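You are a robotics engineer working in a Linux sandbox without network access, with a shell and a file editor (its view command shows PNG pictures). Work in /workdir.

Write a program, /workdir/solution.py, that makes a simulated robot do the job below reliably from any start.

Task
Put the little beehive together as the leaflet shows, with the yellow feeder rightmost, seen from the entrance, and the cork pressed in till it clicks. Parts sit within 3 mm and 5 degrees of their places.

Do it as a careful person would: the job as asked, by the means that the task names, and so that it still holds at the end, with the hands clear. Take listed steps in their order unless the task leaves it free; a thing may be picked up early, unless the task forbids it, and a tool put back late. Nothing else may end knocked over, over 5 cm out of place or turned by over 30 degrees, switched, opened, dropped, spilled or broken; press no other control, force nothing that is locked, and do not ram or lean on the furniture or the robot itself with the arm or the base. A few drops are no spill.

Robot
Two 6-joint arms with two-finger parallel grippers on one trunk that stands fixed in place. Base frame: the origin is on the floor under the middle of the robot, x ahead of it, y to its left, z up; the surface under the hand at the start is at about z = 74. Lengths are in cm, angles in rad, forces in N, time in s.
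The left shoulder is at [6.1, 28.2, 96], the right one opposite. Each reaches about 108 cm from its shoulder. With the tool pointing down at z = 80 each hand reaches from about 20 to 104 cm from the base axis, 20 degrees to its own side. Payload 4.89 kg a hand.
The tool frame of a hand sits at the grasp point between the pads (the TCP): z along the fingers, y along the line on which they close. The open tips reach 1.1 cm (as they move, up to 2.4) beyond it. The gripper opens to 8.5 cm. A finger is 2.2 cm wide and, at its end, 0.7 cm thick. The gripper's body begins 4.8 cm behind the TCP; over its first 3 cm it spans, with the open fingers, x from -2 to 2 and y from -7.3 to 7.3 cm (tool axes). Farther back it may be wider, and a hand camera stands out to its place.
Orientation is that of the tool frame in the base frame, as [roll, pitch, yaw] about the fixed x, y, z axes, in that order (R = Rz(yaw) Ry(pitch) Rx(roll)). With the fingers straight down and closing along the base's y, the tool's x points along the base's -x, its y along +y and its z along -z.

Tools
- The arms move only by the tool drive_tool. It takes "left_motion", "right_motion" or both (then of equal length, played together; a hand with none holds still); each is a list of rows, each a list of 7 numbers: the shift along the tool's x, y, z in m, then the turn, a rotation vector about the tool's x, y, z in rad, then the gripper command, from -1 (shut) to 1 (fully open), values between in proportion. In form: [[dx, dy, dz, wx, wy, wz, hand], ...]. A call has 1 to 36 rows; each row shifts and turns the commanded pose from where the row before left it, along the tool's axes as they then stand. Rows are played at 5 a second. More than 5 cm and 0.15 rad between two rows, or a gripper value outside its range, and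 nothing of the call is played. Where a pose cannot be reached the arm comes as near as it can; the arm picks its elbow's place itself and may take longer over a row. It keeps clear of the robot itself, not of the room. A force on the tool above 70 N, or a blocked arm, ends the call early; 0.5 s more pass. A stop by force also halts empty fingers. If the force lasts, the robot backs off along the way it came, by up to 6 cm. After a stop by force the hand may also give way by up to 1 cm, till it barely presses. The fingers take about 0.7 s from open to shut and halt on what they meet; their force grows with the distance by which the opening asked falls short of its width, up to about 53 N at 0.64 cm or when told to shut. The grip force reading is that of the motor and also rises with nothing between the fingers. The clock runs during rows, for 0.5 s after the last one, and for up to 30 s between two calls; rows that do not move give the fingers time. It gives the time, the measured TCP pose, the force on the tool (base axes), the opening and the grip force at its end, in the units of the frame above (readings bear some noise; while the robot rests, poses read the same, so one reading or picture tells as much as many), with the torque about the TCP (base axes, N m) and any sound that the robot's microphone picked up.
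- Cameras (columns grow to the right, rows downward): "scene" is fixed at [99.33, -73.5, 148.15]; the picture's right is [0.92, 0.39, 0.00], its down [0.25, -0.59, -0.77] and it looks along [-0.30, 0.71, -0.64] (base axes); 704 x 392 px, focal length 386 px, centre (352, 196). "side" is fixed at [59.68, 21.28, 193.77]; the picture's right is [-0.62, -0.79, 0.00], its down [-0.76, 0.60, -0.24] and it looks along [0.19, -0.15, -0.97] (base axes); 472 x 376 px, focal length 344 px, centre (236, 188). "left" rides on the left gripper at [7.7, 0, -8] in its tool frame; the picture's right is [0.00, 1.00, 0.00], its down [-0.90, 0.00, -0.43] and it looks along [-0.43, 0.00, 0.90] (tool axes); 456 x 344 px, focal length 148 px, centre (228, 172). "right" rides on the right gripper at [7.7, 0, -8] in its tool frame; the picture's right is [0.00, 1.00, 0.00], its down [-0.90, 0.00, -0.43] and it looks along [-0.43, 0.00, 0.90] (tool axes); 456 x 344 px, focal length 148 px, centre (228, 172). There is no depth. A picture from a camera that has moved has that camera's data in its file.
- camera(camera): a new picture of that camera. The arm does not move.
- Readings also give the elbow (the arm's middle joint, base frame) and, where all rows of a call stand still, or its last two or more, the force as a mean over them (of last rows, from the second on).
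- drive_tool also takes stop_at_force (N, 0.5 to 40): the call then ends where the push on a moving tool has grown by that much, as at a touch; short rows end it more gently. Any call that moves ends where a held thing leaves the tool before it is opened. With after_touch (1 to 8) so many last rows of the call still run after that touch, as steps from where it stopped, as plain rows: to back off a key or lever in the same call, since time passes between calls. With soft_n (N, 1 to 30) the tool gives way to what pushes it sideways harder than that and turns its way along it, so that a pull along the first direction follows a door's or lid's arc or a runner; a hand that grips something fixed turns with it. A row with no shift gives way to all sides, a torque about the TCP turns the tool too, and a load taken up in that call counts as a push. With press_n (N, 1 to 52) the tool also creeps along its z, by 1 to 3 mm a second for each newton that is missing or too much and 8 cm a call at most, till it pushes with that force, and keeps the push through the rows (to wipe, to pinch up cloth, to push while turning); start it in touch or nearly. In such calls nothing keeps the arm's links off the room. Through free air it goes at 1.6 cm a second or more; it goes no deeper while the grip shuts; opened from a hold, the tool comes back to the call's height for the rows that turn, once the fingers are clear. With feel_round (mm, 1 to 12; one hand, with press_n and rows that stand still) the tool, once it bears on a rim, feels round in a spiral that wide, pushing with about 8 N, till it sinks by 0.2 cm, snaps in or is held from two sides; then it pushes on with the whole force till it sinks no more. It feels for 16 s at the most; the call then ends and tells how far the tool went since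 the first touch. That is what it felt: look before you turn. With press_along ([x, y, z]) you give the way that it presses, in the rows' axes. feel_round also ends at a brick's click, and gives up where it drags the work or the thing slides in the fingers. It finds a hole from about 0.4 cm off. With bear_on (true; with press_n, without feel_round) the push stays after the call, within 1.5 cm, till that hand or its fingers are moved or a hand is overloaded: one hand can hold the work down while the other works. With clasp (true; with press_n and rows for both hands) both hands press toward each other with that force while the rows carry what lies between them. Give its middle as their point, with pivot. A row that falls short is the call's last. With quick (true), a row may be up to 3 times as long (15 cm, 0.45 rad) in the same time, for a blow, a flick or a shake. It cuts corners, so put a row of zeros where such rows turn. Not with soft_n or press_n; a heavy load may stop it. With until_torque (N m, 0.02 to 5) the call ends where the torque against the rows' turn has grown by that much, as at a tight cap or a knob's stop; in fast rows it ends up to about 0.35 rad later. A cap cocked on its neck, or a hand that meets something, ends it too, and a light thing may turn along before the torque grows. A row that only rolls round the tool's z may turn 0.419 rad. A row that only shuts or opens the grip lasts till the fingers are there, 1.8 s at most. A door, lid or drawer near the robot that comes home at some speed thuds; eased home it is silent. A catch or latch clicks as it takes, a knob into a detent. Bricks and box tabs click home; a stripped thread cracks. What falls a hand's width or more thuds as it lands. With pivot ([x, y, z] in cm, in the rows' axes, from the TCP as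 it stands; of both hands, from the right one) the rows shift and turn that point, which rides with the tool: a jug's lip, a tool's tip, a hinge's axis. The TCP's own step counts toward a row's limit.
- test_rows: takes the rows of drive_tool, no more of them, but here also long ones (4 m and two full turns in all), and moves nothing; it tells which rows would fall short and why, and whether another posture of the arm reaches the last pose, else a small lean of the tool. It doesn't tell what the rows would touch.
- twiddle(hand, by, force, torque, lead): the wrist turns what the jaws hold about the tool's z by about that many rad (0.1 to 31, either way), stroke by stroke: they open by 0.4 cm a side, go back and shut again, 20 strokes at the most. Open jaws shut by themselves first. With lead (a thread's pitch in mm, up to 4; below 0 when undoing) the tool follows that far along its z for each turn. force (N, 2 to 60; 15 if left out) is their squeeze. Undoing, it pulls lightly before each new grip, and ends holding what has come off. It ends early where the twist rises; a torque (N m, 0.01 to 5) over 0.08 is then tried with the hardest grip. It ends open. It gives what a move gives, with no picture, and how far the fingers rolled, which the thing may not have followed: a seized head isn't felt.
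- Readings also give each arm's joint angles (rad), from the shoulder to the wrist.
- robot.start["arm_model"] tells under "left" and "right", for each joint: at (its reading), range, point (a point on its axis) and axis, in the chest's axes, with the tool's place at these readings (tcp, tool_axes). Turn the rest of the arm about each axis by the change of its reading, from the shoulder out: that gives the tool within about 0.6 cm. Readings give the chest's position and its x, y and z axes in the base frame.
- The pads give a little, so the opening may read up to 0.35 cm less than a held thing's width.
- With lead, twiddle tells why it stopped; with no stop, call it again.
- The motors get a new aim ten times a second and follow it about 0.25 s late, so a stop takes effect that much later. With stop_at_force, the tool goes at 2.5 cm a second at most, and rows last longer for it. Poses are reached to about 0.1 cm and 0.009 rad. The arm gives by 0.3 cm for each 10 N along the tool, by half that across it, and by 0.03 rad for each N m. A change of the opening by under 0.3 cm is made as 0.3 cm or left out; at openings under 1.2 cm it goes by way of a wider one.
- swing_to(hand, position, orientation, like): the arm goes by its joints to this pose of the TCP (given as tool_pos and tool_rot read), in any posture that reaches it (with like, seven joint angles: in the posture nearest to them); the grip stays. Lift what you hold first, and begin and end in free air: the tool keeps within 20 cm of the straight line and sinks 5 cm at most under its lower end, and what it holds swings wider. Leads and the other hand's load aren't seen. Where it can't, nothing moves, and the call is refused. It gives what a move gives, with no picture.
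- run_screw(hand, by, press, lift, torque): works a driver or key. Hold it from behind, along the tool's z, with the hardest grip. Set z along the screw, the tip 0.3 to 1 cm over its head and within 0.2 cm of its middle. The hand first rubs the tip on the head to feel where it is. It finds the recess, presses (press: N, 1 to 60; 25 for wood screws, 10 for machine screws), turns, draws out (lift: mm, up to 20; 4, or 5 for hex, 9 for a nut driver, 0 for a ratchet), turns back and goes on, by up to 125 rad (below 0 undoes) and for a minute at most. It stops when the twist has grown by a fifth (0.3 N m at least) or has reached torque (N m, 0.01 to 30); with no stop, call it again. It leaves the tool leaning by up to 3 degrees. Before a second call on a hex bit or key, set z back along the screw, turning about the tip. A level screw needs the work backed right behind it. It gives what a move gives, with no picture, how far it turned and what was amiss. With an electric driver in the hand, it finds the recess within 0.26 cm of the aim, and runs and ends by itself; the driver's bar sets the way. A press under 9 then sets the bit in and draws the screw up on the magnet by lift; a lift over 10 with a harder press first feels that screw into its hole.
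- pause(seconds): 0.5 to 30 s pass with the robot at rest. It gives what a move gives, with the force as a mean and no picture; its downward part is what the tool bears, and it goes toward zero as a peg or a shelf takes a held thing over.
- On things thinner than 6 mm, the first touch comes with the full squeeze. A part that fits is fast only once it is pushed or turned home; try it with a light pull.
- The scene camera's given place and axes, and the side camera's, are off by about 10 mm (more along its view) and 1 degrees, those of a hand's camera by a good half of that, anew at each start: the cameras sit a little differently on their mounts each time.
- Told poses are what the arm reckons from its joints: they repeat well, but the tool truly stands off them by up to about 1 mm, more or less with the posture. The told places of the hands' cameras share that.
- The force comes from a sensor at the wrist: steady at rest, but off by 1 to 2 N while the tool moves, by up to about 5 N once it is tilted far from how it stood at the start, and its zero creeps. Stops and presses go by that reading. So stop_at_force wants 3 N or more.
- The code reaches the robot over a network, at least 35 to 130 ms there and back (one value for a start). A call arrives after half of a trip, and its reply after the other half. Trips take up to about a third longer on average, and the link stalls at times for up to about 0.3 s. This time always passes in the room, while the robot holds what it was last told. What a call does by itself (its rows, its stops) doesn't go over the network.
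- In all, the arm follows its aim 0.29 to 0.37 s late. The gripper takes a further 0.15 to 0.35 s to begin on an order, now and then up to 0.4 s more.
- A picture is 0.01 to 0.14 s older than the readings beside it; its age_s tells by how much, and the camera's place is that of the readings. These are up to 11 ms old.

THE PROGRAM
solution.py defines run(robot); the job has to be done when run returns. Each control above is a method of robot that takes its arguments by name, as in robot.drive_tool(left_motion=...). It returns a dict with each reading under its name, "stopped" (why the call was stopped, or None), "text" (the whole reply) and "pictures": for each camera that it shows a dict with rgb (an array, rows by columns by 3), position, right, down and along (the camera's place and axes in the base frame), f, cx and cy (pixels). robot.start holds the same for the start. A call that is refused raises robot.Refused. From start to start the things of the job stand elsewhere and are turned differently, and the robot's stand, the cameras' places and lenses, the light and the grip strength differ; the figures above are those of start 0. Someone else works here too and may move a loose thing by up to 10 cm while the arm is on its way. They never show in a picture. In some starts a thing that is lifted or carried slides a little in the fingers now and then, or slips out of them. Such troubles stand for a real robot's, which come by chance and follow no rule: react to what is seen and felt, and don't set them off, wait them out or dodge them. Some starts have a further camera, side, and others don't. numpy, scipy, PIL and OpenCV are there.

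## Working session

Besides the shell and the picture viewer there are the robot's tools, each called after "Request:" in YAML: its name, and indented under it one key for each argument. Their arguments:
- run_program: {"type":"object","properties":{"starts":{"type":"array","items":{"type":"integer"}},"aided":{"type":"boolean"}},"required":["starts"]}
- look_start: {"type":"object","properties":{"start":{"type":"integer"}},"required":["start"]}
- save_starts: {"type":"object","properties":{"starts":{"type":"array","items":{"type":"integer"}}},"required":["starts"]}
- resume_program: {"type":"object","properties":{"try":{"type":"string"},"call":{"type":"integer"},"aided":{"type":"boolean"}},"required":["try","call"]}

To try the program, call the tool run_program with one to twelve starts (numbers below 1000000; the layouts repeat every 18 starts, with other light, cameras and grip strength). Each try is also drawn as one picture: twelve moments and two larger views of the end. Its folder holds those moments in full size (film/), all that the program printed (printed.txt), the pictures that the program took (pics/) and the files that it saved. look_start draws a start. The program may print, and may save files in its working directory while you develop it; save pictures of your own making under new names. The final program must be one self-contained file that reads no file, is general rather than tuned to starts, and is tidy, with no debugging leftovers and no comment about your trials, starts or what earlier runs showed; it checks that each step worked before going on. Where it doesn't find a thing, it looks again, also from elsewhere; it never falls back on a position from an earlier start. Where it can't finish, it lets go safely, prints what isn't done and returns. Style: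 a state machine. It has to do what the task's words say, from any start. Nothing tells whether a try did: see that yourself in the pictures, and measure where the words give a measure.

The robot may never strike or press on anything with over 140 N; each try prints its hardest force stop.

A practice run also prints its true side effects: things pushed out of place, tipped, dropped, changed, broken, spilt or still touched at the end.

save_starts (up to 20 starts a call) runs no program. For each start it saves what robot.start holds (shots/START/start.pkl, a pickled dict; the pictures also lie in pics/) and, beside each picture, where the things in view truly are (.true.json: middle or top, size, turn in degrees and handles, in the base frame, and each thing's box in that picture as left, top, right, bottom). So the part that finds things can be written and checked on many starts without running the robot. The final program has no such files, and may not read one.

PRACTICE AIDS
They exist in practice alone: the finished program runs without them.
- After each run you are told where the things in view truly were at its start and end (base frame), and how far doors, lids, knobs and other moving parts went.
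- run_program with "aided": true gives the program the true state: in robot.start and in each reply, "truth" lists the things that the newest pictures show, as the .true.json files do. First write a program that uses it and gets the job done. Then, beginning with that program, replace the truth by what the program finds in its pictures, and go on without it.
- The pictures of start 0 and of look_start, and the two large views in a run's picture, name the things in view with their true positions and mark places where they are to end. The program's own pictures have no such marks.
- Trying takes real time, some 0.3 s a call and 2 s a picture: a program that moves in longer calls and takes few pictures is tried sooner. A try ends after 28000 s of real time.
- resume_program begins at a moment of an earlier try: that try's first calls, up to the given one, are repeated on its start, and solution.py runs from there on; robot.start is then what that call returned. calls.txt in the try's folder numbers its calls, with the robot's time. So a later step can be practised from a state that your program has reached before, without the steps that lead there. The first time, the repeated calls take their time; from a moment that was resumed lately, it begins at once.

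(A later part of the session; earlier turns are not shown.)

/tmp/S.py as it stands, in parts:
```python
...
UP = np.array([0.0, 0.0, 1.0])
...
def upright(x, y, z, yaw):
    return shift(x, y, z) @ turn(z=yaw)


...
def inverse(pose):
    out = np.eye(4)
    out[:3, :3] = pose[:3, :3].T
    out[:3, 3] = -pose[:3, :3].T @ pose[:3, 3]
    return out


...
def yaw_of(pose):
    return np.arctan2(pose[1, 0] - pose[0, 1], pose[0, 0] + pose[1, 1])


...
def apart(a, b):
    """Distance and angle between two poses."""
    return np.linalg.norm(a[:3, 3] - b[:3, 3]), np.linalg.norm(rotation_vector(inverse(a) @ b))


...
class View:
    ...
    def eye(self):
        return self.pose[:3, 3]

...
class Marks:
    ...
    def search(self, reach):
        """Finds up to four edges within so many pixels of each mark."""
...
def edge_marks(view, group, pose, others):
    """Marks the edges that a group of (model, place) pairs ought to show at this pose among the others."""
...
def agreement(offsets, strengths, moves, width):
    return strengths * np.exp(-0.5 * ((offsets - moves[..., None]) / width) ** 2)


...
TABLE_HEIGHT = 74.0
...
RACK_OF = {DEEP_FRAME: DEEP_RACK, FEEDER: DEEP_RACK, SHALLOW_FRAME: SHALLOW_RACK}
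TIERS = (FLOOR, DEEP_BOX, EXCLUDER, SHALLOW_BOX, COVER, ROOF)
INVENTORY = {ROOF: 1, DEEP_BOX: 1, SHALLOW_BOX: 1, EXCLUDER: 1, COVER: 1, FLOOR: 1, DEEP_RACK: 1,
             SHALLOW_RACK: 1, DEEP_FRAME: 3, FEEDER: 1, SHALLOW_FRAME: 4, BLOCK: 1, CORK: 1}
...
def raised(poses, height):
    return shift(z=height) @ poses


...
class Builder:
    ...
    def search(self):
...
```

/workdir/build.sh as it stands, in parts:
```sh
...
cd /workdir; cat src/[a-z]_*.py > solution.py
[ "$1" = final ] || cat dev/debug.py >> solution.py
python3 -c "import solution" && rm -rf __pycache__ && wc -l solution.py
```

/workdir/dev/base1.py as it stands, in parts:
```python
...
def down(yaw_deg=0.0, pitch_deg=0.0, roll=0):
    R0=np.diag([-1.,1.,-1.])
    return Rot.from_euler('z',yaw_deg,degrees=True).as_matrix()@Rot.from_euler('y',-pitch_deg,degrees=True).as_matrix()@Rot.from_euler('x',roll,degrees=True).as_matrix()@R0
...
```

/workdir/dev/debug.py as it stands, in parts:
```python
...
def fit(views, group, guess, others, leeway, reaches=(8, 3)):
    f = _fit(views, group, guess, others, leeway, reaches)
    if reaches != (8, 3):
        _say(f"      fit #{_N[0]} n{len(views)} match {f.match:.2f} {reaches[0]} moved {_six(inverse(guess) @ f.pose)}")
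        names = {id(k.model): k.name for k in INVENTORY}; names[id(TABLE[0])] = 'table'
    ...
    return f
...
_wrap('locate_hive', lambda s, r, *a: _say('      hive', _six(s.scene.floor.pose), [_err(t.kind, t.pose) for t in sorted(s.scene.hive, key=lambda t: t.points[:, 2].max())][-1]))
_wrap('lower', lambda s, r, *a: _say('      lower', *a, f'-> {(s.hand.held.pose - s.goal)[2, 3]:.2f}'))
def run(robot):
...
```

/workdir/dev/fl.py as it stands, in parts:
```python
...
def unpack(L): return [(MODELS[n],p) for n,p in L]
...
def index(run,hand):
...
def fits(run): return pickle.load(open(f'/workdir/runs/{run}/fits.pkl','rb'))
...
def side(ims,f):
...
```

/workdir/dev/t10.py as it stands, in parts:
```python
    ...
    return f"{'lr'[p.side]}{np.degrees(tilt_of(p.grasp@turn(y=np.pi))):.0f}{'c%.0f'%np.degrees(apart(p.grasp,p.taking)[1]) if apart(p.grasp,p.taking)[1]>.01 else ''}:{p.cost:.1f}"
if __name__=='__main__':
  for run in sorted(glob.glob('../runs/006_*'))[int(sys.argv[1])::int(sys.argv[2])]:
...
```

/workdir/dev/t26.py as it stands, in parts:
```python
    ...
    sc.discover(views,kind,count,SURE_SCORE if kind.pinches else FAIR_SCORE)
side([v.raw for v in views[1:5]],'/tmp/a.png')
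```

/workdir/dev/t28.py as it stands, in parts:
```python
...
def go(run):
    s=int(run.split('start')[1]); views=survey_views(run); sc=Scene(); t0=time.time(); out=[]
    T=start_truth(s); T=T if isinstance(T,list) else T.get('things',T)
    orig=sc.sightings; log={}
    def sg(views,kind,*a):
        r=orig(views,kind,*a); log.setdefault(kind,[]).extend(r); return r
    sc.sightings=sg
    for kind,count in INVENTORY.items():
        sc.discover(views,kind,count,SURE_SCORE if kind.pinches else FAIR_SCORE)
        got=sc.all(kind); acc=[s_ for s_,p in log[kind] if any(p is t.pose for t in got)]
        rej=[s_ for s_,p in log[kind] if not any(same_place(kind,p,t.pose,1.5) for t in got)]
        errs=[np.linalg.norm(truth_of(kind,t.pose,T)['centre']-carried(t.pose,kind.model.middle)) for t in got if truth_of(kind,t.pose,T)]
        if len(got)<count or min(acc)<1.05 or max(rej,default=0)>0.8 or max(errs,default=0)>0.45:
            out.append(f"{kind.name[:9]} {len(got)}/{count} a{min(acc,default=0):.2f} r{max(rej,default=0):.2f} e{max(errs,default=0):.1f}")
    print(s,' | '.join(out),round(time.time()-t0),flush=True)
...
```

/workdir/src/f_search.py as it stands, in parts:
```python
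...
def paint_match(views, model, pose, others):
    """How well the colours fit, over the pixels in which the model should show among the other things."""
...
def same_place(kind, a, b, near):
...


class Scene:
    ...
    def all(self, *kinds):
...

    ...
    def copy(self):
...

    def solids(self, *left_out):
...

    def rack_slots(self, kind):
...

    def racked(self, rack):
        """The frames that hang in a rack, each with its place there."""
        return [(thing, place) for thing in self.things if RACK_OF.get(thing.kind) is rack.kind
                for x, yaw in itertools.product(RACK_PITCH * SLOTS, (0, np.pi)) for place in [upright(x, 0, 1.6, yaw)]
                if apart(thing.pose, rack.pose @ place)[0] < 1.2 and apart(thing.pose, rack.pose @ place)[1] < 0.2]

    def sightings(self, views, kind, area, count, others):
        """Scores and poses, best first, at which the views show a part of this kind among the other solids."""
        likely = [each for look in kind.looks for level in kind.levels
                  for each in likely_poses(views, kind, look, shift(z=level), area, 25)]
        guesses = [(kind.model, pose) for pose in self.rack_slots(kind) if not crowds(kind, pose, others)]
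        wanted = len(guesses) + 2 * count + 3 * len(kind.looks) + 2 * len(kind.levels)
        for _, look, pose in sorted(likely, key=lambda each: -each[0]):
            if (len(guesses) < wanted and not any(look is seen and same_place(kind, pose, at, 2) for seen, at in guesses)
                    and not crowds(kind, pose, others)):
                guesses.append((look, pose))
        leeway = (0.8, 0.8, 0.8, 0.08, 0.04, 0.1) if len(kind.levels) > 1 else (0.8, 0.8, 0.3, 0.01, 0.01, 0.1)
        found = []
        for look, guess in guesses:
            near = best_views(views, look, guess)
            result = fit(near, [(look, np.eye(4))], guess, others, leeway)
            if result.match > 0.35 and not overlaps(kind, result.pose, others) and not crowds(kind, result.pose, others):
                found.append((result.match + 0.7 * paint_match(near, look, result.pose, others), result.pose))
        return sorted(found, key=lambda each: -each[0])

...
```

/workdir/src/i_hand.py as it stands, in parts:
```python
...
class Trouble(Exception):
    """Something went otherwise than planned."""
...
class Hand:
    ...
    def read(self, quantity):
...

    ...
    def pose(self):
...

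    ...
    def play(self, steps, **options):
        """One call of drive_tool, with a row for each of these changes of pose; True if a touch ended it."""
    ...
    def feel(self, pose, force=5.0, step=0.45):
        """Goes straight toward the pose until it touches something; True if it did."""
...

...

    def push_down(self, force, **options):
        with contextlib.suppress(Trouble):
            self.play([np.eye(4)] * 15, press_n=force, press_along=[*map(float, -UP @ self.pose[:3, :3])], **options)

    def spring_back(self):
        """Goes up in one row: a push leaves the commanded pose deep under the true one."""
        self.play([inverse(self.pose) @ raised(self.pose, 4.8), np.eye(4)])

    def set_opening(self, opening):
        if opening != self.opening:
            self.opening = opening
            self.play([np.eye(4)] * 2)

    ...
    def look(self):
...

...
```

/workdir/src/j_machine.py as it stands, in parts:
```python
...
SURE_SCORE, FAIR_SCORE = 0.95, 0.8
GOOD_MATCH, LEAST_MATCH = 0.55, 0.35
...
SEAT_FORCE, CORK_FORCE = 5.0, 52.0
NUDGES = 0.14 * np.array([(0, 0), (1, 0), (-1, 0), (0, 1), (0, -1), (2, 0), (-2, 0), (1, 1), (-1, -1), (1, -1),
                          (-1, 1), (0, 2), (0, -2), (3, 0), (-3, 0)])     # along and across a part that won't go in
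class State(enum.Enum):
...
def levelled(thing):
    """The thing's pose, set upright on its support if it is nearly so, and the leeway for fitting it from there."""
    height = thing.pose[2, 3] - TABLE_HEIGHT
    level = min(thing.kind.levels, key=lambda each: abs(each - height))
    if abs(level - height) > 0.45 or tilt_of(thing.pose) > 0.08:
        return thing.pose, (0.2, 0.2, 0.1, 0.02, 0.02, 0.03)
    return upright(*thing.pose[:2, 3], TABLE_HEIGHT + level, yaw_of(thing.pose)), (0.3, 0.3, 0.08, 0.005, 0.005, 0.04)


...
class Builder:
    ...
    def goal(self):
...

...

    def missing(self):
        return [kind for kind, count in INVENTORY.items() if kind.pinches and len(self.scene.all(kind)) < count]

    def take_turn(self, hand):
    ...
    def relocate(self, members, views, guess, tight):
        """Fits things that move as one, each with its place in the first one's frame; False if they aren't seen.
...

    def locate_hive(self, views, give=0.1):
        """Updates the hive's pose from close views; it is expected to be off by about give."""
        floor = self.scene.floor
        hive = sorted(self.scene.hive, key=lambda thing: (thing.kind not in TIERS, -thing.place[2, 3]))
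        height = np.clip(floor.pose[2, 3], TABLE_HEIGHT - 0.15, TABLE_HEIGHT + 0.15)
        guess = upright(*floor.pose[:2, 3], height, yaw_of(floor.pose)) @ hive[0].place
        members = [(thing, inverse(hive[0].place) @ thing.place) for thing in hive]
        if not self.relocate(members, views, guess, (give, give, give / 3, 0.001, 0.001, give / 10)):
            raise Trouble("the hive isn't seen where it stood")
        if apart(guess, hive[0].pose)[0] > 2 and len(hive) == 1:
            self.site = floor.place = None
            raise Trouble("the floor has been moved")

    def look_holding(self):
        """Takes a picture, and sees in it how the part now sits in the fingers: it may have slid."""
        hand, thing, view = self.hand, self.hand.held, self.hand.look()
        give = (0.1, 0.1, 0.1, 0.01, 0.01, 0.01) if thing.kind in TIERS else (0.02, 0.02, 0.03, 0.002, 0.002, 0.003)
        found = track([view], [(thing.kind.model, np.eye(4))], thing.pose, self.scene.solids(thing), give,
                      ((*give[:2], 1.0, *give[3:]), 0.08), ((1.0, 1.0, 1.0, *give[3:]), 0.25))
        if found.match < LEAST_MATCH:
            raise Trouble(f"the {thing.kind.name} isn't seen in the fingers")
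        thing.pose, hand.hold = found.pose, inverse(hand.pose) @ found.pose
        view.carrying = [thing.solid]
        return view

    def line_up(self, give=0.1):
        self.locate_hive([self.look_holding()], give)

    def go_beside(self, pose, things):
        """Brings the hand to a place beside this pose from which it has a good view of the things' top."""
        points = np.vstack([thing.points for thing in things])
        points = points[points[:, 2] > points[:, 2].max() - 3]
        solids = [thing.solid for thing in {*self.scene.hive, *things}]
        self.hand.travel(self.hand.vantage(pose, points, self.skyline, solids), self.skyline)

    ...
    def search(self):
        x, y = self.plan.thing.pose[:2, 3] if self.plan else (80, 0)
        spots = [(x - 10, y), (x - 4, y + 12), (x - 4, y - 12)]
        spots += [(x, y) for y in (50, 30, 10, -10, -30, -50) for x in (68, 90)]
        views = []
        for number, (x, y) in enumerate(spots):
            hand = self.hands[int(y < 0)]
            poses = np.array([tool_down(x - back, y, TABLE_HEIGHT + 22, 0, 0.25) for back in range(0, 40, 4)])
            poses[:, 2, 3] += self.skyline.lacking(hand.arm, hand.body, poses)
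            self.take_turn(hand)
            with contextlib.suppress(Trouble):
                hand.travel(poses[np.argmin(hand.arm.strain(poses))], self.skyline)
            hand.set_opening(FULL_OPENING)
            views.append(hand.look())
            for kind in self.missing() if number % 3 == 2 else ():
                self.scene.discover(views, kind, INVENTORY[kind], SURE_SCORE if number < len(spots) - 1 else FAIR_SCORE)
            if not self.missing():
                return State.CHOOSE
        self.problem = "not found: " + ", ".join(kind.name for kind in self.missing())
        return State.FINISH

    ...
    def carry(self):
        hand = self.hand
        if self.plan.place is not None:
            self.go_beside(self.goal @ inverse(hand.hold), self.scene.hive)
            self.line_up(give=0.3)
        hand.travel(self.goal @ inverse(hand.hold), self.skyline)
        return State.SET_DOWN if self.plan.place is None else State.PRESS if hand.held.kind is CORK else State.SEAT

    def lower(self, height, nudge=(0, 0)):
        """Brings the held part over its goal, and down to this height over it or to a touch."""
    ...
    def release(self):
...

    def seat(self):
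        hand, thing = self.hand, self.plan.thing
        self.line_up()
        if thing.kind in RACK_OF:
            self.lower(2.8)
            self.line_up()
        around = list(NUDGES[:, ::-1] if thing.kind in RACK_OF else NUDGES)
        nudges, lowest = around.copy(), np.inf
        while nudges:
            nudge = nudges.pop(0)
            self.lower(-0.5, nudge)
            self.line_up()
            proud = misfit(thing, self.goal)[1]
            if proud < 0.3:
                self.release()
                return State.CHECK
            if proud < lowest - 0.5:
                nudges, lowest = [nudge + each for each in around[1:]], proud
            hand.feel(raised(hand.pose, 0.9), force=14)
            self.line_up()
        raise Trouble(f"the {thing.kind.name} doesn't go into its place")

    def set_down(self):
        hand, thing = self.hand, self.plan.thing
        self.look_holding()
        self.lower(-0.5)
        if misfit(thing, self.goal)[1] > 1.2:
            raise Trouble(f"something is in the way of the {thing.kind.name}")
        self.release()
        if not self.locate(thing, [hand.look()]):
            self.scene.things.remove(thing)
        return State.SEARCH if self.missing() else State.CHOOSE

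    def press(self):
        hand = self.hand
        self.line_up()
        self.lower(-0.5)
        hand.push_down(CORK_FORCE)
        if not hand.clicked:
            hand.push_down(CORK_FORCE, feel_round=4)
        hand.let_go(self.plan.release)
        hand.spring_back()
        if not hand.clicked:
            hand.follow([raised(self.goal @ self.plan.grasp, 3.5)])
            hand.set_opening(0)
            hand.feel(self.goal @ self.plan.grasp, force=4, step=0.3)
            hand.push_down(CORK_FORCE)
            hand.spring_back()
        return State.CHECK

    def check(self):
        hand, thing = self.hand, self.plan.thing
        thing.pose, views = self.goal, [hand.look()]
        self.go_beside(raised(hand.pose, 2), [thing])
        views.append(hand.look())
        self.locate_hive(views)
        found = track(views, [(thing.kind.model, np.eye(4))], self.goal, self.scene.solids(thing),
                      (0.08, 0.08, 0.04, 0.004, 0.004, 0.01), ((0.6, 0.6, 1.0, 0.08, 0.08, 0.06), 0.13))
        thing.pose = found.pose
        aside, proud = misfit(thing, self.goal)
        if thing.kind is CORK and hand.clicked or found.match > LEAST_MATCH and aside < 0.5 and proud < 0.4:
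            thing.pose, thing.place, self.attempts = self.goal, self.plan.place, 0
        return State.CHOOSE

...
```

```bash
cd /workdir && export OMP_NUM_THREADS=1 OPENBLAS_NUM_THREADS=1; cat > dev/ed.py <<'E'
def sub(f,a,b):
    f='/workdir/'+f; s=open(f).read(); assert s.count(a)==1,(f,s.count(a),a); open(f,'w').write(s.replace(a,b))
def between(f,a,b,new):
    """replace from the start of a up to (not including) b"""
    f='/workdir/'+f; s=open(f).read(); assert s.count(a)==1,(f,s.count(a),a); i=s.index(a); j=s.index(b,i+1); open(f,'w').write(s[:i]+new+s[j:])
E
cd dev; python - <<'E'
from ed import *
M='src/j_machine.py'
between(M,'    def look_holding(self):','    def go_beside','''    def look_holding(self):
        """Takes a picture, and sees in it whether the part is still in the fingers and has slid down."""
        hand, thing, view = self.hand, self.hand.held, self.hand.look()
        give = (0.1, 0.1, 0.1, 0.01, 0.01, 0.01) if thing.kind in TIERS else (0.02, 0.02, 0.03, 0.002, 0.002, 0.003)
        group, others = [(thing.kind.model, np.eye(4))], self.scene.solids(thing)
        firm = fit([view], group, thing.pose, others, give, (3, 2))
        slid = fit([view], group, raised(thing.pose, -0.5), others, (*give[:2], 0.6, *give[3:]), (12, 5, 2))
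        sunk = thing.pose[2, 3] - slid.pose[2, 3]
        if sunk > 0.27 and slid.match > max(firm.match + 0.08, LEAST_MATCH):
            thing.pose = raised(thing.pose, -sunk)
            hand.hold = inverse(hand.pose) @ thing.pose
        elif max(firm.match, slid.match) < LEAST_MATCH:
            raise Trouble(f"the {thing.kind.name} isn't seen in the fingers")
        view.carrying = [thing.solid]
        return view

    def line_up(self, give=0.1):
        return self.locate_hive([self.look_holding()], give)

''')
between(M,'    def locate_hive(self','    def look_holding','''    def locate_hive(self, views, give=0.1):
        """Updates the hive's pose, which may be off by about give, from close views; False if they don't show it."""
        floor = self.scene.floor
        hive = sorted(self.scene.hive, key=lambda thing: (thing.kind not in TIERS, -thing.place[2, 3]))
        height = np.clip(floor.pose[2, 3], TABLE_HEIGHT - 0.15, TABLE_HEIGHT + 0.15)
        guess = upright(*floor.pose[:2, 3], height, yaw_of(floor.pose)) @ hive[0].place
        members = [(thing, inverse(hive[0].place) @ thing.place) for thing in hive]
        seen = self.relocate(members, views, guess, (give, give, give / 3, 0.001, 0.001, give / 10))
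        if apart(guess, hive[0].pose)[0] > 2 and len(hive) == 1:
            self.site = floor.place = None
            raise Trouble("the floor has been moved")
        return seen

''')
sub(M,'''            self.line_up(give=0.3)
''','''            if not self.line_up(give=0.3):
                raise Trouble("the hive isn't seen where it stood")
''')
between(M,'''        around = list(NUDGES''','    def set_down','''        around = list(NUDGES[:, ::-1] if thing.kind in RACK_OF else NUDGES)
        nudges, lowest, allowed = around.copy(), np.inf, 0.7 if thing.kind in RACK_OF else 0.33
        while nudges:
            nudge = nudges.pop(0)
            self.lower(-0.5, nudge)
            self.line_up()
            proud = thing.pose[2, 3] - self.goal[2, 3]
            if proud < allowed:
                self.release()
                return State.CHECK
            if proud < lowest - 0.5:
                nudges, lowest = [nudge + each for each in around[1:]], proud
            allowed += 0.015
            hand.feel(raised(hand.pose, 0.9), force=14)
            self.line_up()
        raise Trouble(f"the {thing.kind.name} doesn't go into its place")

''')
between(M,'''        hand.push_down(CORK_FORCE)
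        if not hand.clicked:
            hand.push_down(CORK_FORCE, feel''','    def check','''        hand.push_down(CORK_FORCE)
        if not hand.clicked:
            hand.push_down(CORK_FORCE, feel_round=4)
        self.release()
        if not hand.clicked:
            hand.set_opening(0)
            hand.feel(self.goal @ self.plan.grasp, force=4, step=0.3)
            hand.push_down(CORK_FORCE)
            self.release()
        return State.CHECK

''')
sub(M,'0.08, 0.08, 0.06), 0.13))','0.08, 0.08, 0.06), 0.18))')
sub(M,'if abs(level - height) > 0.45 or','if abs(level - height) > 0.7 or')
sub(M,'''            for kind in self.missing() if number % 3 == 2 else ():
''','''            for kind in self.sought() if number % 3 == 2 else ():
''')
sub(M,'''INVENTORY[kind], SURE_SCORE if number < len(spots) - 1 else FAIR_SCORE)''','''INVENTORY[kind],
                                    SURE_SCORE if kind.pinches and number < len(spots) - 1 else FAIR_SCORE)''')
sub(M,'''    def missing(self):
        return [kind for kind, count in INVENTORY.items() if kind.pinches and len(self.scene.all(kind)) < count]
''','''    def sought(self):
        return [kind for kind, count in INVENTORY.items() if len(self.scene.all(kind)) < count]

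    def missing(self):
        return [kind for kind in self.sought() if kind.pinches]
''')
H='src/i_hand.py'
between(H,'    def push_down','    def set_opening','''    def push_down(self, force, **options):
        """Pushes straight down with this force, and eases off again."""
        along = [*map(float, -UP @ self.pose[:3, :3])]
        with contextlib.suppress(Trouble):
            self.play([np.eye(4)] * 15, press_n=force, press_along=along, **options)
        self.play([np.eye(4)] * 10, press_n=6.0, press_along=along)

''')
F='src/f_search.py'
sub(F,'[0] < 1.2 and','[0] < 1.8 and')
sub(F,'else (0.8, 0.8, 0.3, 0.01, 0.01, 0.1)','else (0.8, 0.8, 0.02, 0.005, 0.005, 0.1)')
sub(F,'''                found.append((result.match + 0.7 * paint_match(near, look, result.pose, others), result.pose))''','''                in_slot = any(same_place(kind, result.pose, slot, 0.6) for slot in self.rack_slots(kind))
                found.append((result.match + 0.7 * paint_match(near, look, result.pose, others) + 0.1 * in_slot,
                              result.pose))''')
sub('dev/debug.py',"f'-> {(s.hand.held.pose - s.goal)[2, 3]:.2f}'","f'-> {(s.hand.held.pose - s.goal)[2, 3]:.2f}'")
E
sed -i 's/if len(got)<count or min(acc)<1.05 or max(rej,default=0)>0.8 or max(errs,default=0)>0.45:/if len(got)<count or min(acc)<1.0 or max(errs,default=0)>0.45:/' t28.py
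(python t28.py 012_start{36,37,38,39,40,41} 006_start{19,21,22,23,24} > /tmp/o1 2>&1 &  python t28.py 012_start{42,43,44,45,46,47} 006_start{25,27,28,29,32,33} > /tmp/o2 2>&1; wait); cat /tmp/o1 /tmp/o2 | grep '/'
```

```text
24 shallow r 1/1 a0.98 r0.72 e0.0 16
42 shallow r 1/1 a0.93 r0.67 e0.0 15
47 shallow b 1/1 a0.97 r0.00 e0.2 16
27 shallow b 0/1 a0.00 r0.93 e0.0 16
33 shallow r 1/1 a0.99 r0.00 e0.0 16
```

```bash
cd /workdir/dev && export OMP_NUM_THREADS=1 OPENBLAS_NUM_THREADS=1; cat > t32.py <<'E'
from fl import *
def agree_pic(v,group,pose,others,sc=4):
    m=edge_marks(v,group,pose,others).search(2); a=agreement(m.offsets,m.strengths,np.zeros(len(m.points)),0.9).max(axis=1)
    im=cv2.resize(v.raw,None,fx=sc,fy=sc,interpolation=cv2.INTER_CUBIC)
    for p,g,w in zip(m.pixels,a,m.weights):
        q=((p+0.5)*sc-0.5); cv2.circle(im,(int(q[0]*16),int(q[1]*16)),int(10+8*w),(255,0,0) if g<0.4 else (0,0,255),-1,cv2.LINE_AA,4)
    lo=np.maximum(m.pixels.min(0)-8,0).astype(int)*sc; hi=(m.pixels.max(0)+8).astype(int)*sc
    return im[lo[1]:hi[1],lo[0]:hi[0]]
if __name__=='__main__':
  ims=[]
  for run in sys.argv[2:]:
    f=[f for f in fits(run) if f['group'][0][0]==sys.argv[1] and f['reaches']==(3,2)][0]
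    print(f['n'],f['match']); ims.append(agree_pic(view(run,f['views'][0]),unpack(f['group']),f['pose'],unpack(f['others']),3))
  side(ims,'/tmp/a.png')
E
python t32.py "shallow box" 012_start46 012_start42
```

```text
234 0.6825052038330631
221 0.545784570158187
```

View /tmp/a.png

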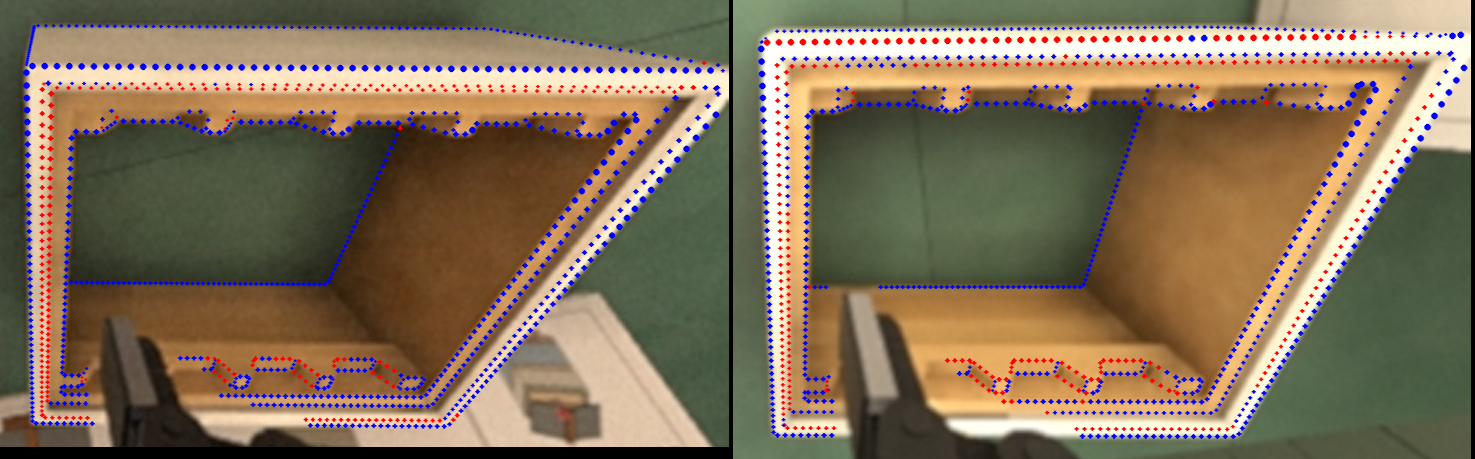

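```bash
cd /workdir && wc -l src/*.py dev/debug.py && ls
```

```text
   93 src/a_head.py
  119 src/b_solids.py
   46 src/c_gripper.py
  233 src/d_view.py
  171 src/e_parts.py
  245 src/f_search.py
  128 src/g_arm.py
  249 src/h_plan.py
  147 src/i_hand.py
  369 src/j_machine.py
   76 dev/debug.py
 1876 total
build.sh
dev
pics
runs
shots
solution.py
src
src_old
start0
tr.sh
```

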